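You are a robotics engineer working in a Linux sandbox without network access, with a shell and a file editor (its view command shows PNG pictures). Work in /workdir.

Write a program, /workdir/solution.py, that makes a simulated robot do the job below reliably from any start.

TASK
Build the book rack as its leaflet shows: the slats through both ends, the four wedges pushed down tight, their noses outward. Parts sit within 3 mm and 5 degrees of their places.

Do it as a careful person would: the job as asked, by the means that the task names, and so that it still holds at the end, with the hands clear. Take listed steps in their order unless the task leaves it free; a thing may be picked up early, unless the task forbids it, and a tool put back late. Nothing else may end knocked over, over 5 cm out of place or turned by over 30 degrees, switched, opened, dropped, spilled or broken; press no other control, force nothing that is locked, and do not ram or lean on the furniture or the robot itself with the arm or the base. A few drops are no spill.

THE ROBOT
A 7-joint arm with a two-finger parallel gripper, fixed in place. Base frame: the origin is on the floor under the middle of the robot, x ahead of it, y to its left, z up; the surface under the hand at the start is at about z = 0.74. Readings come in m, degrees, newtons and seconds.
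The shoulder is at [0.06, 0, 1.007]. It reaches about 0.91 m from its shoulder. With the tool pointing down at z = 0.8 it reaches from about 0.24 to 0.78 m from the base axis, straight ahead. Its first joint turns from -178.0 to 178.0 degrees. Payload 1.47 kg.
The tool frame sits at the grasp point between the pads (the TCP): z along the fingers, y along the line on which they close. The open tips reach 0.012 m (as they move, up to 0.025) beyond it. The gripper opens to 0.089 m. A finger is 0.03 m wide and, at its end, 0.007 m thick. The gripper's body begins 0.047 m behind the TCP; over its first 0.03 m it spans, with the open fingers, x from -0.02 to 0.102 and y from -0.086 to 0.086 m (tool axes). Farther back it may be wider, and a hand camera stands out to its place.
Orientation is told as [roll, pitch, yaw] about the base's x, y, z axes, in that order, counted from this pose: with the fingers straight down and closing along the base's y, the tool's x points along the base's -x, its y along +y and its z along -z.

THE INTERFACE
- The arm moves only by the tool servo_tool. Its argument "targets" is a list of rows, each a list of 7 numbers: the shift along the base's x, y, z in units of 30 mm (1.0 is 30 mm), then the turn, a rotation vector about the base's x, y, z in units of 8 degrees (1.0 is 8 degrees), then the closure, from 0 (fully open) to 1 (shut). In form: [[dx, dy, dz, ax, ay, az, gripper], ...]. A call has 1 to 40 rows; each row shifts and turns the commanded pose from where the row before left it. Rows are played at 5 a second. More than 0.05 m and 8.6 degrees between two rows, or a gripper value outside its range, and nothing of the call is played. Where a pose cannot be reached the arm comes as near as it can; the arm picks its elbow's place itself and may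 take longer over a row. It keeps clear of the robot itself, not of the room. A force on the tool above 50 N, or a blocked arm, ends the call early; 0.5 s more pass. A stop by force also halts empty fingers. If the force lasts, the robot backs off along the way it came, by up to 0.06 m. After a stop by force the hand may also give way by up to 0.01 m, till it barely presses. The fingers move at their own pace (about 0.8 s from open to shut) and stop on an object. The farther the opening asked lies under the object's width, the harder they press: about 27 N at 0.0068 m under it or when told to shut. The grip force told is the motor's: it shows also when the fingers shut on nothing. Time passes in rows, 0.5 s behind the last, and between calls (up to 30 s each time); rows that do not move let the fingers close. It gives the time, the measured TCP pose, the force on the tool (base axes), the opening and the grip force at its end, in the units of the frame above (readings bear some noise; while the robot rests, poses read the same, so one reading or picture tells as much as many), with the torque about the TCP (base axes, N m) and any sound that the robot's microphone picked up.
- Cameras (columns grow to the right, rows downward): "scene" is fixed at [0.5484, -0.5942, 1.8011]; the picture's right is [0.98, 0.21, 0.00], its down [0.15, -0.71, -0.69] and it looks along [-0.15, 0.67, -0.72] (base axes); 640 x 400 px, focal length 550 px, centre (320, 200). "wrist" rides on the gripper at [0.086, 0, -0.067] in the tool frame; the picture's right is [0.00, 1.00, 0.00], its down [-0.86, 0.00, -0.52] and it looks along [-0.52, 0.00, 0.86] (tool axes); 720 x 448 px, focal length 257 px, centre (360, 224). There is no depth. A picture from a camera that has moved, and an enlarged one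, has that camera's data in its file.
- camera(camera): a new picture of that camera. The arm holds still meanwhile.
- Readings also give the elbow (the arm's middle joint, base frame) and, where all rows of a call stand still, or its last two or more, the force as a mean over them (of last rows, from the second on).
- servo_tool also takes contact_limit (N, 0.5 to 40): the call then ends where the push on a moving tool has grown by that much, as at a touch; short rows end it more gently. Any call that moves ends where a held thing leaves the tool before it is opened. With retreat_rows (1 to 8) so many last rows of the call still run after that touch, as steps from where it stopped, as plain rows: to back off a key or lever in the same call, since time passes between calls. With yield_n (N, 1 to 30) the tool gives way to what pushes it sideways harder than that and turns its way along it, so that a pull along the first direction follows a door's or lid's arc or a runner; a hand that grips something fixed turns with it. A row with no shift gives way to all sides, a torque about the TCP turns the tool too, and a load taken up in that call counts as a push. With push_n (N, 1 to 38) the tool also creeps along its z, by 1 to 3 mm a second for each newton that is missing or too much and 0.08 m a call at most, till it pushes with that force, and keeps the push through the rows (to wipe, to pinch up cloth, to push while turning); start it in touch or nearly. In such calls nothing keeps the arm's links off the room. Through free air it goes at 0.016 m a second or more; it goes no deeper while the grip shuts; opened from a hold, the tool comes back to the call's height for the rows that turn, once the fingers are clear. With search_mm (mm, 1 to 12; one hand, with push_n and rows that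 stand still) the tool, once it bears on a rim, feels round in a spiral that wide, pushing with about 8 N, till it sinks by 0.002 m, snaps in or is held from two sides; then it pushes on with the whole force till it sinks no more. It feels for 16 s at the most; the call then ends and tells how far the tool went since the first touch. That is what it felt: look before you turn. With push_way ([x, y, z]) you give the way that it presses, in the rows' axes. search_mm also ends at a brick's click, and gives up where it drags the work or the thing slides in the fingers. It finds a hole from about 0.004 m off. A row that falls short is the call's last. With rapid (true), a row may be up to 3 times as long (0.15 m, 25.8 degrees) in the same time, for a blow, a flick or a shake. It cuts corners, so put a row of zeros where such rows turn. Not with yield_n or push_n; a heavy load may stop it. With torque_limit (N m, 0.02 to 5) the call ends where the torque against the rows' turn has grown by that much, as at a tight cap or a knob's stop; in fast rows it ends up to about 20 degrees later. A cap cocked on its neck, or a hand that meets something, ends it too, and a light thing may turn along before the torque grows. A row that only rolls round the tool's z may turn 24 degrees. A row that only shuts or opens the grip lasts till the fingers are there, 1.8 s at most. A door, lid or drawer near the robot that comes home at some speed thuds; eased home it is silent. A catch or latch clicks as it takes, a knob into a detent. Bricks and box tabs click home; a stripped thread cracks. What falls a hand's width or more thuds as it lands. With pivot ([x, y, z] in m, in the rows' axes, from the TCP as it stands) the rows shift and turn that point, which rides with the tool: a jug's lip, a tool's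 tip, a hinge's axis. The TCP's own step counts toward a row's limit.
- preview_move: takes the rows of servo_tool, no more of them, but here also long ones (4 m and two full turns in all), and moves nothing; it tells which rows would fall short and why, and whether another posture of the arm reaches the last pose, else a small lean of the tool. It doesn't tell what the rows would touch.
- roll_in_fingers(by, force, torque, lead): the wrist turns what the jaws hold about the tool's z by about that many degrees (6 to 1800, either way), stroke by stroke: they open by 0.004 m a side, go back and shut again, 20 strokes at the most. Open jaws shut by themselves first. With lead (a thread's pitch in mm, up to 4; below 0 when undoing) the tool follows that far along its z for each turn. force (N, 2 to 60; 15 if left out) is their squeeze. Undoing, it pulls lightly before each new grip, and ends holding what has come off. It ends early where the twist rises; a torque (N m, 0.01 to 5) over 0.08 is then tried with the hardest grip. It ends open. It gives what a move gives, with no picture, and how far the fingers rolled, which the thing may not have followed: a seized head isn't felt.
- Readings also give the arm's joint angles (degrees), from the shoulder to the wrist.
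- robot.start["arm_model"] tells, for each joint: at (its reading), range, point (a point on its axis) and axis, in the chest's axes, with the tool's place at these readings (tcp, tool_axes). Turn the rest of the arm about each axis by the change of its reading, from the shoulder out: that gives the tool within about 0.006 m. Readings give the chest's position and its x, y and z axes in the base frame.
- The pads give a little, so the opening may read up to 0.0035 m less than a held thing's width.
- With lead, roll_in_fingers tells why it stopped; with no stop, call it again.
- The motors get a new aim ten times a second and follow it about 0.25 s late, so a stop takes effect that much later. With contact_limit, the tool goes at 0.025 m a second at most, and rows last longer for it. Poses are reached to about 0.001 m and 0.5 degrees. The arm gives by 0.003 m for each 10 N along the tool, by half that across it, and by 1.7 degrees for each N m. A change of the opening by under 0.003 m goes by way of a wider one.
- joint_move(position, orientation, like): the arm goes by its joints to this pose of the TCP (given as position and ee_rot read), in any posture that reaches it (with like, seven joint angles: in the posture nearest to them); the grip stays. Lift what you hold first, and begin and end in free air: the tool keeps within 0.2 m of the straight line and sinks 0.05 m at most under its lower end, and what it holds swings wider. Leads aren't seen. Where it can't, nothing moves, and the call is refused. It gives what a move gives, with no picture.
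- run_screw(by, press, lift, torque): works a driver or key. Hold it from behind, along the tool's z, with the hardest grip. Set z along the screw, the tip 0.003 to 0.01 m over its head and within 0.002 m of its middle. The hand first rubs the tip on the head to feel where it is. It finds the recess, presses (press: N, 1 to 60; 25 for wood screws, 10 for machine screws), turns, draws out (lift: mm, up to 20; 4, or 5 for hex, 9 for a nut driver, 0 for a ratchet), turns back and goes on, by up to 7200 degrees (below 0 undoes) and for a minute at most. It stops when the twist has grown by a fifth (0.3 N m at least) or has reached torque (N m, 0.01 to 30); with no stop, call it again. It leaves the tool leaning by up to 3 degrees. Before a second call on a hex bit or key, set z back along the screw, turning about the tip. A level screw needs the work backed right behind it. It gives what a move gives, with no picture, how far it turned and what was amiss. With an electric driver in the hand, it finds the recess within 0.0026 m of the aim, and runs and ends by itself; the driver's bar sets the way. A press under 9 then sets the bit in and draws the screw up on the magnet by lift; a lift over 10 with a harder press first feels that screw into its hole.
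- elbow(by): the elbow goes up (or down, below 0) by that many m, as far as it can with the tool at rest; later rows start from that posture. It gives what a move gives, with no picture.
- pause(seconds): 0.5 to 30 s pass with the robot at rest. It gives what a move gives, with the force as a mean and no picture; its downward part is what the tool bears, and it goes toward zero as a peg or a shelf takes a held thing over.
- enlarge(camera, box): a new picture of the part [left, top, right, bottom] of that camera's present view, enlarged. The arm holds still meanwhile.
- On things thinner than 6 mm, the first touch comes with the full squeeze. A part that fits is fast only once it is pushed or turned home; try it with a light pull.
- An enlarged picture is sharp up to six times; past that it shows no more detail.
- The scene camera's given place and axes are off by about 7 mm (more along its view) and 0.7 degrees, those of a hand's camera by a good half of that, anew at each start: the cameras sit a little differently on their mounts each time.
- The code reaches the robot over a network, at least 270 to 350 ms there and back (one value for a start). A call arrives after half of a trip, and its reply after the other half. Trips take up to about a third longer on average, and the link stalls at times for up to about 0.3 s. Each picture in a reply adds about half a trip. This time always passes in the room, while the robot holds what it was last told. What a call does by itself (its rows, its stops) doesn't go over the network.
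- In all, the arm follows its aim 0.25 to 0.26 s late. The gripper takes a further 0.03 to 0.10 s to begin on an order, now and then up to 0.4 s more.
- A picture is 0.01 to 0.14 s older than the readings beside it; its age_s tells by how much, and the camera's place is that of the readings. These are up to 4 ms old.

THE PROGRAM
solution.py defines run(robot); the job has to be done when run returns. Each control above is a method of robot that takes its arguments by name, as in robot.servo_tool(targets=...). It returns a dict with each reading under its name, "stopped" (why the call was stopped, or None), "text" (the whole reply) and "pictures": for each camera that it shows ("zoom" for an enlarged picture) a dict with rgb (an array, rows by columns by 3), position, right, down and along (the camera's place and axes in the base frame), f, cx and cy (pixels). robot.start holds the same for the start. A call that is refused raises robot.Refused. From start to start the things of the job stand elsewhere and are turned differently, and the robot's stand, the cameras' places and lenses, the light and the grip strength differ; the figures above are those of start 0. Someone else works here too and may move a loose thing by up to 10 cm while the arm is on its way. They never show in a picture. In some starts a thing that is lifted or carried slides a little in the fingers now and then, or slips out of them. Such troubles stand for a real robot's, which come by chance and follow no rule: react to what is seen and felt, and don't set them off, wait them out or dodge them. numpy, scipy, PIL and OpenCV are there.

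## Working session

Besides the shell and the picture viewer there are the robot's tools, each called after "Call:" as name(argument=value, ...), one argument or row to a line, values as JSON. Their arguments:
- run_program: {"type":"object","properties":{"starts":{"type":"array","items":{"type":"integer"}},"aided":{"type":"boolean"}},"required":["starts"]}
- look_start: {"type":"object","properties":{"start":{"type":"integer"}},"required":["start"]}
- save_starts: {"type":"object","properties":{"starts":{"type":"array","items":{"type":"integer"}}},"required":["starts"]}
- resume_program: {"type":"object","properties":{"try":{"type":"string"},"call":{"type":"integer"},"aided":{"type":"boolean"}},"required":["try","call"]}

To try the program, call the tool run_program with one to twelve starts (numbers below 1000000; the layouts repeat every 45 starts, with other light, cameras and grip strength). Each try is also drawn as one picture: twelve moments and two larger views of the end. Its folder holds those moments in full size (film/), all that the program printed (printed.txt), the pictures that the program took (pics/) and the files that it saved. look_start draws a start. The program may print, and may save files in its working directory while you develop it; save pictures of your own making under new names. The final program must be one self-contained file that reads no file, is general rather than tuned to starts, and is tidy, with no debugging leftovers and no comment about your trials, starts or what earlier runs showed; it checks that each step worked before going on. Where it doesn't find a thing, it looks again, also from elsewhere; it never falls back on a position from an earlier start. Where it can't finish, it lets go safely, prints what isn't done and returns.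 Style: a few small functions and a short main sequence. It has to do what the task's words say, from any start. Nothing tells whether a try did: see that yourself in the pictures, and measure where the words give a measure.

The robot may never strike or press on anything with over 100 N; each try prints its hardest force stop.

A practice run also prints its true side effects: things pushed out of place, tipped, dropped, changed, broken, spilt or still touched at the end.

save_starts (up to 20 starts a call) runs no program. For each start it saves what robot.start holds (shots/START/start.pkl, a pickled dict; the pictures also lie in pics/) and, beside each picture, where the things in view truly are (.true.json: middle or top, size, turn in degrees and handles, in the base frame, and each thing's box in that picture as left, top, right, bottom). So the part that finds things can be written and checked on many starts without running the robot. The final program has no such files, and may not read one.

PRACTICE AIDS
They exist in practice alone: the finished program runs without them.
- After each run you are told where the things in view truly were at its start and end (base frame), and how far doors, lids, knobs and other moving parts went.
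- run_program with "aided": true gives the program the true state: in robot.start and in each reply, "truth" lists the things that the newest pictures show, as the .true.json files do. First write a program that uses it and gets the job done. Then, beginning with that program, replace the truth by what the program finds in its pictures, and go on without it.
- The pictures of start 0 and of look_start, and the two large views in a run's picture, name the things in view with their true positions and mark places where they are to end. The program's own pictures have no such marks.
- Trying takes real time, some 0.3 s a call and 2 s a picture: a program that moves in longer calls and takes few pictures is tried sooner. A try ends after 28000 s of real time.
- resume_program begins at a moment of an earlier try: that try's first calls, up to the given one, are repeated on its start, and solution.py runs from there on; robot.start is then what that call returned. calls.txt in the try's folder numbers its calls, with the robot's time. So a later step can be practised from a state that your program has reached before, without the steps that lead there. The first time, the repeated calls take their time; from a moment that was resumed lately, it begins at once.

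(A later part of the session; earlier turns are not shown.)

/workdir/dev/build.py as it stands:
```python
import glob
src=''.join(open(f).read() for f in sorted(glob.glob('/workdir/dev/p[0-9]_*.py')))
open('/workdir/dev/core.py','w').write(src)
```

```bash
cd /workdir; cat solution.py; cat dev/viz.py
```

```text
import sys,pickle
sys.path.insert(0,'/workdir/dev')
from core import *
def run(robot):
    a=Arm(robot); log=[]; BENCH=pose(yaw=-45)
    def keep(r,cam,tag):
        p=r['pictures'][cam]; log.append(dict(p,tag=tag,tool=camera_pose(p)@inv(a.mount),width=a.reading['width'],truth=r.get('truth')))
    a.move(shift(z=1.09-a.aim[2,3])@a.aim)
    T={}
    for u,v,pitch in ((-.3,.44,22),(-.15,.58,35),(.15,.58,35),(.3,.44,22),(0,.44,22)):
        r=a.move(tool_pose(place(BENCH,(u,v,1.09)),-135,pitch),speed=.23,rest=1)
        if r: print(r)
        keep(robot.camera(camera='wrist'),'wrist','survey')
    e=min([t for t in log[-1]['truth'] if t['name']=='rack end'],key=lambda t:norm(t['centre'][:2]-place(BENCH,(0,.5,0))[:2]))
    end=pose((*e['centre'][:2],e['centre'][2]-.062),yaw=e['yaw']); c=np.array(e['centre'])
    for turn,down,pitch,d in ((-110,55,-10,.33),(-110,80,20,.23),(0,60,0,.3),(110,85,25,.23),(110,50,-15,.33)):
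        r=a.move(a.facing(c,d,bearing(c)+180+turn,down,pitch),rest=2)
        if r: print(r)
        v=a.view; a.view=lambda p:p; en=robot.enlarge
        p=a.close_view(place(end,END.corners*1.15)); a.view=v
        log.append(dict(p,tag='cal',tool=camera_pose(p)@inv(a.mount),width=a.reading['width'],truth=None))
    keep(robot.camera(camera='scene'),'scene','scene')
    pickle.dump(log,open('log.pkl','wb'))
import numpy as np,cv2
def overlay(fit,k=0,zoom=1,crop=False,label=''):
    if not fit.lines: return np.zeros((100,100,3),'u1')
    l=fit.lines[k]; im=cv2.resize(np.ascontiguousarray(l.view.rgb[...,::-1]),None,fx=zoom,fy=zoom,interpolation=cv2.INTER_CUBIC)
    px=(l.view.project(l.points@fit.pose[:3,:3].T+fit.pose[:3,3])+0.5)*zoom-0.5
    for p,v in zip(px,fit.edges[k][1]):
        cv2.circle(im,tuple((p*16).round().astype(int).tolist()),18,(0,255,0) if v>0.3 else (0,0,255),-1,cv2.LINE_AA,4)
    if crop:
        a=np.maximum(px.min(0)-30,0).astype(int); b=(px.max(0)+30).astype(int); im=im[a[1]:b[1],a[0]:b[0]].copy()
    cv2.putText(im,'%s %.2f'%(label,fit.score),(3,14),0,0.5,(0,255,255),1)
    return im
def sheet(ims,cols,w,h,out='/tmp/m.png'):
    M=np.zeros((h*((len(ims)+cols-1)//cols),w*cols,3),'u1')
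    for k,im in enumerate(ims):
        s=min(w/im.shape[1],h/im.shape[0]); im=cv2.resize(im,(min(w,int(im.shape[1]*s)),min(h,int(im.shape[0]*s))),interpolation=cv2.INTER_AREA)
        M[k//cols*h:k//cols*h+im.shape[0],k%cols*w:k%cols*w+im.shape[1]]=im
    cv2.imwrite(out,M)
```

```bash
cd /workdir/runs; for r in 019 020 023 026; do echo "=== $r"; cat ${r}_start11/solution.py; done; cat /tmp/det.py /tmp/det5.py /tmp/cal.py /tmp/site_t.py
```

```text
=== 019
import sys
sys.path.insert(0,'/workdir/dev')
from exp import *
def run(robot):
    a=DArm(robot,11); a.quiet=True
    end=pose((.385,.339,.7405),yaw=135); done=[]
    for c,side in (((.1337,.5867,.767),1),((.068,.64,.767),-1)):
        slat=pose(c,yaw=-128.7)
        rel=tool_pose((.0,0,fingertip(.042)-.007),0)
        a.set_opening(.06)
        travel(a,up(slat@rel,.1))
        v=a.close_view(place(slat,SLAT.corners)); a.lens.tint=table_tint(a.wide_view().rgb); slat=fit(SLAT,slat,[v],[2,2,.5,.1,.1,2],'slat').pose
        a.move(slat@rel,speed=.1); settle(a,slat@rel); a.set_opening(.0403); a.play([a.aim]*2)
        print('grip',a.reading['width'],a.reading['gripper_force'])
        held=inv(a.tool)@slat
        a.move(up(a.aim,.12),speed=.1,rest=3)
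        yaw=yaw_of(end)+180
        a.move(tool_pose(place(end,(.10,.07*side,.17)),yaw,0),rest=2)
        print('grip',a.reading['width'],a.reading['gripper_force'])
        vs=[a.close_view(place(end,END.corners)),a.close_view(place(a.tool@held,SLAT.corners))]; t=vs[0].tool
        f=fit(SLAT,t@held,vs[1:],[3,.3,1,.3,2,.3],'held'); held=inv(t)@f.pose
        end=fit(END,end,vs[:1],[4,4,.2,.1,.1,2],'end',blockers=[(SLAT,f.pose)]+done).pose
        seat=lambda out,turn=0: end@shift(END_HALF,side*MORTISE_Y,MORTISE_Z)@pose(yaw=turn)@shift(SHOULDER+out)@pose(yaw=180)
        a.move(up(seat(.075)@inv(held),.1)); a.move(seat(.075)@inv(held),speed=.1)
        a.move(seat(.06)@inv(held),speed=.05); settle(a,seat(.06)@inv(held))
        bias=difference(a.aim,a.tool); print('start err',fmt(untwist(inv(seat(.06))@a.tool@held)*SC))
        at=.06;to=-.002;wig=0
        for i in range(3):
            outs=np.linspace(at,to,max(8,int((at-to)/.03*5))+1)[1:]
            a.play([moved(seat(o,wig*[0,1,0,-1][k%4])@inv(held),bias) for k,o in enumerate(outs)]+[moved(seat(to)@inv(held),bias)])
            v=a.close_view(place(a.tool@held,SLAT.corners)); f=fit(SLAT,v.tool@held,[v],[3,.3,1,.3,2,.3],'held',blockers=[(END,end)])
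            v=a.close_view(place(f.pose,SLAT.corners[SLAT.corners[:,0]>.06])); b=bare_tenon(v,f.pose)
            print('RESULT bare %.1f'%(b[0]*1e3),'(%.2f)'%b[1],'F',a.reading['wrist_force'],a.reading['ft_torque'],a.reading['gripper_force'],'slat',fmt(untwist(inv(seat(0))@f.pose)*SC))
            if b[0]<.0005 or b[1]<.5: break
            at=to;to-=b[0]+.002;wig=2
        a.set_opening(.052); a.move(up(a.aim,.12),speed=.08)
        end=end@shift(to+.002)
        a.move(tool_pose(place(end,(.03,0,.2)),yaw,10),rest=2)
        vs=[a.close_view(place(end,END.corners)),a.close_view(place(seat(0),SLAT.corners))]
        end=fit(END,end,vs,[3,3,.2,.1,.5,2],'end',blockers=[(SLAT,seat(0))]+done).pose
        f=fit(SLAT,seat(0),vs,[2,.5,2,.5,2,1],'free',blockers=[(END,end)]); done.append((SLAT,f.pose))
        print('  slat in mortise frame',fmt(untwist(inv(seat(0))@f.pose)*SC))
    a.truth(); a.save(); print('end',end.tolist())
=== 020
import sys
sys.path.insert(0,'/workdir/dev')
from exp import *
def run(robot):
    a=DArm(robot,11); a.closure=1-.052/.089
    end=pose((.3883,.33355,.7405),yaw=133.88)
    seat=lambda side: end@shift(END_HALF,side*MORTISE_Y,MORTISE_Z)@shift(SHOULDER)@pose(yaw=180)
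    done=[]
    for c,side in (((.524,.064),1),((.564,.102),-1)):
        w=pose((*c,.814),yaw=-47)@shift(-.0122)
        rel=tool_pose((.0215,0,-.002),180)
        a.quiet=True
        a.set_opening(.04)
        travel(a,up(w@rel,.06))
        a.lens.tint=table_tint(a.wide_view().rgb)
        v=a.close_view(place(w,WEDGE_HEAD.cloud)); w=fit(WEDGE_HEAD,w,[v],[2,2,.5,1,1,3],'wedge').pose
        g=pose(w[:3,3],yaw=yaw_of(w))@rel
        a.move(g,speed=.1); settle(a,g); a.quiet=False; a.set_opening(0)
        held=inv(a.tool)@w
        a.move(up(a.aim,.06),speed=.1,rest=2); a.quiet=True
        vs=[a.close_view(place(a.tool@held,WEDGE.corners))]
        f=fit(WEDGE,vs[0].tool@held,vs,[1.5,.5,1.5,.3,2,.3],'held'); held=inv(vs[0].tool)@f.pose
        at=lambda out,z: end@shift(-END_HALF-out,side*MORTISE_Y,MORTISE_Z+SLAT_HALF+z+WEDGE_LENGTH)@pose(yaw=180)
        travel(a,at(.03,.04)@inv(held),z=.97); a.play([a.aim]*2)
        vs=[a.close_view(place(end,END.corners)),a.close_view(place(a.tool@held,WEDGE.corners)),a.close_view(place(seat(side),SLAT.corners[SLAT.corners[:,0]>.1]))]
        f=fit(WEDGE,vs[0].tool@held,vs[1:2],[1.5,.5,1.5,.3,2,.3],'held'); held=inv(vs[0].tool)@f.pose
        end=fit(END,end,vs[:1],[2,2,.2,.1,.3,1],'end',blockers=[(WEDGE,f.pose),(SLAT,seat(1)),(SLAT,seat(-1))]+done).pose
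        s=fit(SLAT,seat(side),vs[2:],[1,.5,.3,.3,1,.5],'tenon',about=seat(side)@shift(.1),blockers=[(WEDGE,f.pose),(END,end)])
        a.move(at(.0015,.004)@inv(held),speed=.06); settle(a,at(.0015,.004)@inv(held),tol=.0004)
        print('start err',fmt(untwist(inv(at(.0015,.004))@a.tool@held)*SC))
        v=a.close_view(place(at(.0015,-.005),WEDGE.corners))
        f=fit(WEDGE,v.tool@held,[v],[1,.5,1,.3,1,.3],'held')
        s=fit(SLAT,seat(side),[v],[1,.5,.3,.3,1,.5],'tenon',about=seat(side)@shift(.1),blockers=[(WEDGE,f.pose),(END,end)])
        a.quiet=False
        a.move(up(a.aim,-.014),speed=.02,contact_limit=3)
        print('wedge',fmt(untwist(inv(at(0,0))@a.tool@held)*SC))
        v=a.close_view(place(a.tool@held,WEDGE.corners)); f=fit(WEDGE,v.tool@held,[v],[1,.5,1,.3,1,.3],'held',blockers=[(SLAT,seat(side))])
        if untwist(inv(at(0,0))@a.tool@held)[2]>-.005:
            a.play([a.aim]*3,push_n=8,search_mm=2)
            print('wedge',fmt(untwist(inv(at(0,0))@a.tool@held)*SC))
        for lim in (3,6,10):
            a.move(up(a.aim,-.03),speed=.03,contact_limit=lim)
            print('wedge',fmt(untwist(inv(at(0,0))@a.tool@held)*SC))
            v=a.close_view(place(a.tool@held,WEDGE.corners)); f=fit(WEDGE_HEAD,v.tool@held,[v],[1,.5,2,.3,1,.3],'held',blockers=[(SLAT,seat(side))])
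        a.set_opening(.03); a.move(up(a.aim,.05),speed=.08,rest=2)
        v=a.close_view(place(at(0,-.029),WEDGE.corners)); f=fit(WEDGE_HEAD,at(0,-.029),[v],[1,.5,3,.3,1,.3],'free',blockers=[(SLAT,seat(side))]); done.append((WEDGE,f.pose))
        a.truth()
    a.save(); print('end',end.tolist())
=== 023
import sys
sys.path.insert(0,'/workdir/dev')
from exp import *
def run(robot):
    a=DArm(robot,11); a.closure=1; a.quiet=True
    a.lens.tint=table_tint(a.wide_view().rgb)
    end=pose((.3883,.3322,.7405),yaw=133.4)
    seat=lambda side: end@shift(END_HALF,side*MORTISE_Y,MORTISE_Z)@shift(SHOULDER)@pose(yaw=180)
    at=lambda side,out,z: end@shift(-END_HALF-out,side*MORTISE_Y,MORTISE_Z+SLAT_HALF+z+WEDGE_LENGTH)@pose(yaw=180)
    def T(l):
        T=a.robot.camera(camera='wrist')['truth']; print(l,a.reading['position'],a.reading.get('mean force'),[ (t['name'],t['centre'],t['foot_top_z']) for t in T if t['name'] in('wedge','slat') and t['centre'][1]>.3 and t['centre'][0]>.33])
    a.move(up(a.aim,-.011),speed=.02); a.set_opening(.03); a.play([a.aim]*5); T('dropped')
    a.move(up(a.aim,.04),speed=.05); a.set_opening(0)
    a.move(at(-1,0,-.022)@tool_pose((.0215,0,.025),180),speed=.03); T('above')
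    for f in (1,1,2,2,3,4,5,6,8,8,8,10):
        a.play([a.aim]*10,push_n=f); a.aim=a.tool; T('push %d'%f)
    a.move(up(a.aim,.05)); a.play([a.aim]*30);T('free'); a.save()
=== 026
import sys
sys.path.insert(0,'/workdir/dev')
from exp import *
def run(robot):
    a=DArm(robot,11); a.closure=1-.03/.089; a.quiet=True
    a.lens.tint=table_tint(a.wide_view().rgb)
    end=pose((.3886,.3315,.7405),yaw=133.2)
    seat=lambda side: end@shift(END_HALF,side*MORTISE_Y,MORTISE_Z)@shift(SHOULDER)@pose(yaw=180)
    B=pose((.436,.127,.7495),yaw=24)
    a.set_opening(0); travel(a,tool_pose((.205,.53,.768),-137)); a.move(tool_pose((.115,.60,.768),-137),speed=.05); a.move(up(a.aim,.1))
    a.set_opening(.06)
    travel(a,a.facing(place(B,(0,0,.06)),.28,204,60),z=1.0); a.play([a.aim]*2)
    B=fit(END,B,[a.close_view(place(B,END.corners))],[3,3,1,1,1,2],'B').pose
    g=best(*[B@tool_pose((0,0,.083),y) for y in (90,-90)])
    travel(a,up(g,.08),z=.97); a.move(g,speed=.1); settle(a,g); a.quiet=False; a.set_opening(0); held=inv(a.tool)@B
    a.move(up(a.aim,.15),speed=.1,rest=2)
    v=a.wide_view(); held=inv(v.tool)@fit(END,v.tool@held,[v],[.5,2,2,2,.5,.5],'held').pose
    goal=best(*[end@shift(.275)@pose(yaw=y)@inv(held) for y in (0,180)])
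    a.move(up(goal,.15),rest=2)
    v=a.wide_view(); f=fit(END,v.tool@held,[v],[.5,2,2,2,.5,.5],'held'); h2=inv(v.tool)@f.pose; goal=goal@held@inv(h2); held=h2
    for s in (1,-1): fit(SLAT,seat(s),[v],[2,2,1,.3,1,1],'slat',blockers=[(END,f.pose)])
    a.move(up(goal,.008),speed=.1); goal=moved(goal,np.r_[-.036*end[:3,0],0,0,0]); a.move(up(goal,.004),speed=.05); settle(a,up(goal,.004))
    a.move(up(a.aim,-.008),speed=.02,contact_limit=3)
    a.set_opening(.022); v=a.wide_view(); f=fit(END,v.tool@held,[v],[2,2,.3,.3,.3,1],'down')
    a.move(up(a.aim,.001))
    for d in (.02,.02,.02,.007):
        a.move(moved(a.aim,np.r_[-d*end[:3,0],0,0,0]),speed=.03); a.wide_view(); a.truth()
    a.set_opening(.04); a.move(up(a.aim,.1),speed=.1); a.wide_view()
    a.save()
import sys,pickle,glob,time
sys.path.insert(0,'/workdir/dev')
from core import *
import viz,itertools
np.set_printoptions(precision=1,suppress=True,linewidth=200)
SC=np.array([1e3,1e3,1e3,1,1,1])
DIRS={0:'029',**{k:'030' for k in (1,2,3,4,5,6,7,8,10,12,16)}}
def load(s):
    log=pickle.load(open(f'/workdir/runs/{DIRS[s]}_start{s}/log.pkl','rb'))
    lens=Lens(table_tint(log[4]['rgb']))
    V=lambda tag:[View(p,lens,p['tool'],[(hand_solid(p['width'],False),p['tool'])]) for p in log if p['tag']==tag]
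    T=[t for p in log if p['truth'] for t in p['truth']]
    return lens,V('survey'),V('cal'),T
def err(T,name,frame,mid):
    c=place(frame,mid); t=min([t for t in T if t['name']==name],key=lambda t:norm(t['centre']-c))
    return np.r_[(c-t['centre'])*1e3,wrap(2*(yaw_of(frame)-t['yaw']))/2]
if __name__=='__main__':
  for s in DIRS:
    lens,sv,cal,T=load(s); S=Survey(sv); t0=time.time()
    for k in range(2):
        g=next(S.guesses(END,WALNUT+CREAM,[shift(z=TABLE+.004)])); t1=time.time()
        f=Fit(END,g,sv,[4,4,4,3,3,4],blockers=S.things); S.things.append((END,f.pose))
        print(s,'end %.2f'%S.last,err(T,'rack end',g,(0,0,.062)),'%.2f'%f.score,err(T,'rack end',f.pose,(0,0,.062)),'%.1f %.1f'%(t1-t0,time.time()-t1)); t0=time.time()
exec(open('/tmp/det.py').read().split("if __name__")[0])
L=pickle.load(open('/workdir/dev/lens.pkl','rb'))
ims=[];SS={}
_i=Fit.__init__
def _n(f,*a,**k): _i(f,*a,**k); print('%.2f'%f.score,end=' ')
Fit.__init__=_n
xx=lambda S,sh,f: print("%s %.2f/%.2f"%(sh.name[-4:],S.last,f.score),*([err(T,"slat board",f.guess,(0,0,.01)).round(),err(T,"slat board",f.pose,(0,0,.01)).round()] if sh is SLAT_BOARD else []),end=" | ")
for s in DIRS:
    lens,sv,cal,T=load(s); lens.error=L[s]; t0=time.time(); S=Survey(sv); E=[]
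    for k in range(2): E.append(abs(err(T,'rack end',S.find(END,[.004],[4,4,4,3,3,4]),(0,0,.062))).max())
    h=S.find(HOLDER,[.0397],[3,6,1,.3,.3,3])
    h=min((h,h@pose(yaw=180)),key=lambda h:S.bare[cells(place(h,WEDGE_BOARD.cloud))].mean())
    S.things+=[(WEDGE_BOARD,h)]+[(WEDGE_HEAD,h@shift(-.0073,y,.035)) for y in HOLDER_HOLES]
    for k in range(2): E.append(abs(err(T,'slat',S.find(SLAT,[.007,.017,.027],[6,4,4,1,3,3]),(0,0,0))).max())
    b=S.find(SLAT_BOARD,[0],[5,5,1,.3,.3,3]); E.append(abs(err(T,'slat board',b,(0,0,.01))).max())
    S.things.append((RAILS,b))
    H=S.heights(); print(s,np.array(E),'%.1fs'%(time.time()-t0))
    im=cv2.applyColorMap(np.uint8(np.sqrt(H/.27)*255),cv2.COLORMAP_JET); im[S.air]=255; ims.append(im[::-1,::-1])
    S.colours=S.views=None; S.things=[(sh.name if sh is not WEDGE_HEAD else 'head',f) for sh,f in S.things]; SS[s]=S
pickle.dump(SS,open('/tmp/surveys.pkl','wb'))
viz.sheet(ims,4,400,400)
exec(open('/tmp/det.py').read().split("if __name__")[0])
out={}
for s in DIRS:
    lens,sv,cal,T=load(s); S=Survey(sv); t0=time.time()
    t=min([t for t in T if t['name']=='rack end'],key=lambda t:norm(np.array(t['centre'][:2])-.3535))
    g=pose((*t['centre'][:2],t['centre'][2]-.058),yaw=t['yaw'])
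    end=Fit(END,g,sv,[4,4,4,3,3,4]).pose
    for spread in ([5,5,5,2,2,2],[1,1,1,.5,.5,.5],[.5,.5,.5,.3,.3,.3]):
        fits=[Fit(END,end,[v],spread) for v in cal]
        end=calibrate(lens,[f for f in fits if f.score>.4])
        print(s,np.array([f.score for f in fits])*100,np.array2string(untwist(lens.error)*SC,precision=2),err(T,'rack end',end,(0,0,.062)),'%.1f'%(end[2,3]*1e3),Rotation.from_matrix(end[:3,:3]).as_euler('xyz',degrees=True)[:2]) if spread[0]!=1 else 0
    print('   joint %.2f survey %.2f'%(Fit(END,end,cal,[.5,.5,.5,.3,.3,.3]).score,Fit(END,end,sv,[.5,.5,.5,.3,.3,.3]).score),'%.1fs'%(time.time()-t0))
    out[s]=lens.error
pickle.dump(out,open('/workdir/dev/lens.pkl','wb'))
C=pickle.load(open('/workdir/dev/tabcal.pkl','rb'))
for s in (1,12): print(s,np.array2string(np.r_[C[s][:3]*1e3,np.degrees(C[s][3:6])],precision=2))
exec(open('/tmp/det.py').read().split("if __name__")[0])
SS=pickle.load(open('/tmp/surveys.pkl','rb'))
SH={s.name:s for s in (END,SLAT,HOLDER,SLAT_BOARD,RAILS,WEDGE_BOARD)}; SH['head']=WEDGE_HEAD
ims=[]
for s,S in SS.items():
    S.things=[(SH[n],f) for n,f in S.things]; t0=time.time()
    ends=[f for sh,f in S.things if sh is END]; slats=[f for sh,f in S.things if sh is SLAT]
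    H=S.heights(); im=cv2.applyColorMap(np.uint8(np.sqrt(H/.27)*255),cv2.COLORMAP_JET); im[S.air]=128
    def draw(pts,c): cv2.polylines(im,[cv2.convexHull(np.int32(np.c_[cells(pts)][:,::-1]).copy())],True,c)
    try:
        site=choose_site(S,ends,slats); P=place(site,np.array([(x,y,0) for x,y,h in STATIONS])); o=['%.1f r %.3f slack %.0f'%(S.cost,radius(P).max(),abs(wrap(yaw_of(site)+np.array(STATIONS)[:,2]-bearing(P))).min())]
        draw(place(site,FLOOR),(255,255,255)); draw(place(site,ROOM),(160,160,160)); draw(place(site,END.corners),(255,0,255))
        A=min(ends,key=lambda e:gap_to(END,e)[cells(place(site,ROOM))].min())
        for sh,f in list(S.things):
            if sh in ZONE and f is not A and in_the_way(sh,f,site):
                p=choose_parking(S,sh,f,site); o+=[sh.name,'%.1f'%S.cost]; draw(place(p,sh.corners),(0,255,0))
                S.things=[(a,p if b is f else b) for a,b in S.things]
    except Trouble as e: o=[e,S.cost]
    print(s,*o); ims.append(im[:60:-1,:50:-1])
viz.sheet(ims,4,440,420)
```

View /workdir/start0/pics/000_scene.png

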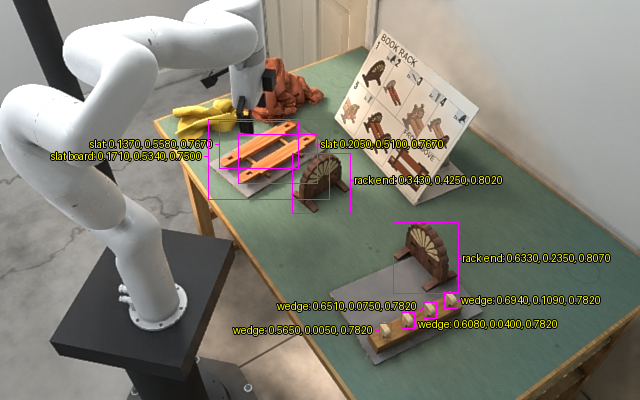

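```bash
cd /workdir/dev; python3 build.py; rm -f /tmp/m.png; python3 /tmp/site_t.py; ls /workdir/shots; cat /workdir/shots/11/pics/*scene*.true.json | head -c 2500
```

```text
0 0.0 r 0.551 slack 65
1 0.2 r 0.667 slack 90
2 0.6 r 0.593 slack 25
3 0.1 r 0.653 slack 57
4 0.0 r 0.641 slack 90
5 0.4 r 0.683 slack 89
6 1.4 r 0.672 slack 23
7 0.1 r 0.664 slack 96
8 0.6 r 0.650 slack 31
10 1.5 r 0.695 slack 37
12 0.6 r 0.597 slack 70
16 0.3 r 0.649 slack 23
0
1
10
11
12
13
14
15
16
17
18
19
2
3
4
5
6
7
8
9
{"time_s": 0.0, "things": [{"name": "rack end", "centre": [0.357, 0.375, 0.802], "size": [0.09, 0.135, 0.124], "yaw": -159.0, "tilt": 0, "foot_top_z": [0.74, 0.864], "box": [321, 177, 357, 236]}, {"name": "rack end", "centre": [0.435, 0.126, 0.811], "size": [0.09, 0.135, 0.124], "yaw": 24.0, "tilt": 0, "foot_top_z": [0.749, 0.873], "box": [304, 263, 344, 331]}, {"name": "slat", "centre": [0.068, 0.64, 0.767], "size": [0.27, 0.042, 0.012], "yaw": 51.0, "tilt": 0, "foot_top_z": [0.761, 0.773], "box": [254, 100, 333, 131]}, {"name": "slat", "centre": [0.134, 0.587, 0.767], "size": [0.27, 0.042, 0.012], "yaw": 51.0, "tilt": 0, "foot_top_z": [0.761, 0.773], "box": [262, 116, 344, 149]}, {"name": "wedge", "centre": [0.524, 0.064, 0.782], "size": [0.025, 0.012, 0.064], "yaw": -47.0, "tilt": 1, "foot_top_z": [0.75, 0.814], "box": [345, 329, 354, 343]}, {"name": "wedge", "centre": [0.564, 0.102, 0.782], "size": [0.025, 0.012, 0.064], "yaw": -47.0, "tilt": 1, "foot_top_z": [0.75, 0.814], "box": [368, 322, 379, 336]}, {"name": "wedge", "centre": [0.605, 0.139, 0.782], "size": [0.025, 0.012, 0.064], "yaw": -47.0, "tilt": 1, "foot_top_z": [0.75, 0.814], "box": [391, 315, 402, 329]}, {"name": "wedge", "centre": [0.645, 0.177, 0.782], "size": [0.025, 0.012, 0.064], "yaw": -47.0, "tilt": 1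, "foot_top_z": [0.75, 0.814], "box": [414, 308, 426, 321]}, {"name": "slat board", "centre": [0.101, 0.614, 0.75], "size": [0.18, 0.3, 0.021], "yaw": -39.0, "tilt": 0, "foot_top_z": [0.74, 0.761], "box": [246, 98, 353, 163]}, {"name": "duster", "centre": [-0.115, 0.732, 0.758], "corners": [[-0.161, 0.6, 0.741], [-0.004, 0.764, 0.753], [-0.111, 0.836, 0.741], [-0.24, 0.736, 0.754]], "top_z": 0.801, "own_corners": [[-0.116, 0.819, 0.741], [-0.004, 0.764, 0.753], [-0.161, 0.6, 0.741], [-0.22, 0.778, 0.741]], "lies_open": 0.34, "box": [226, 70, 294, 107]}]}
```

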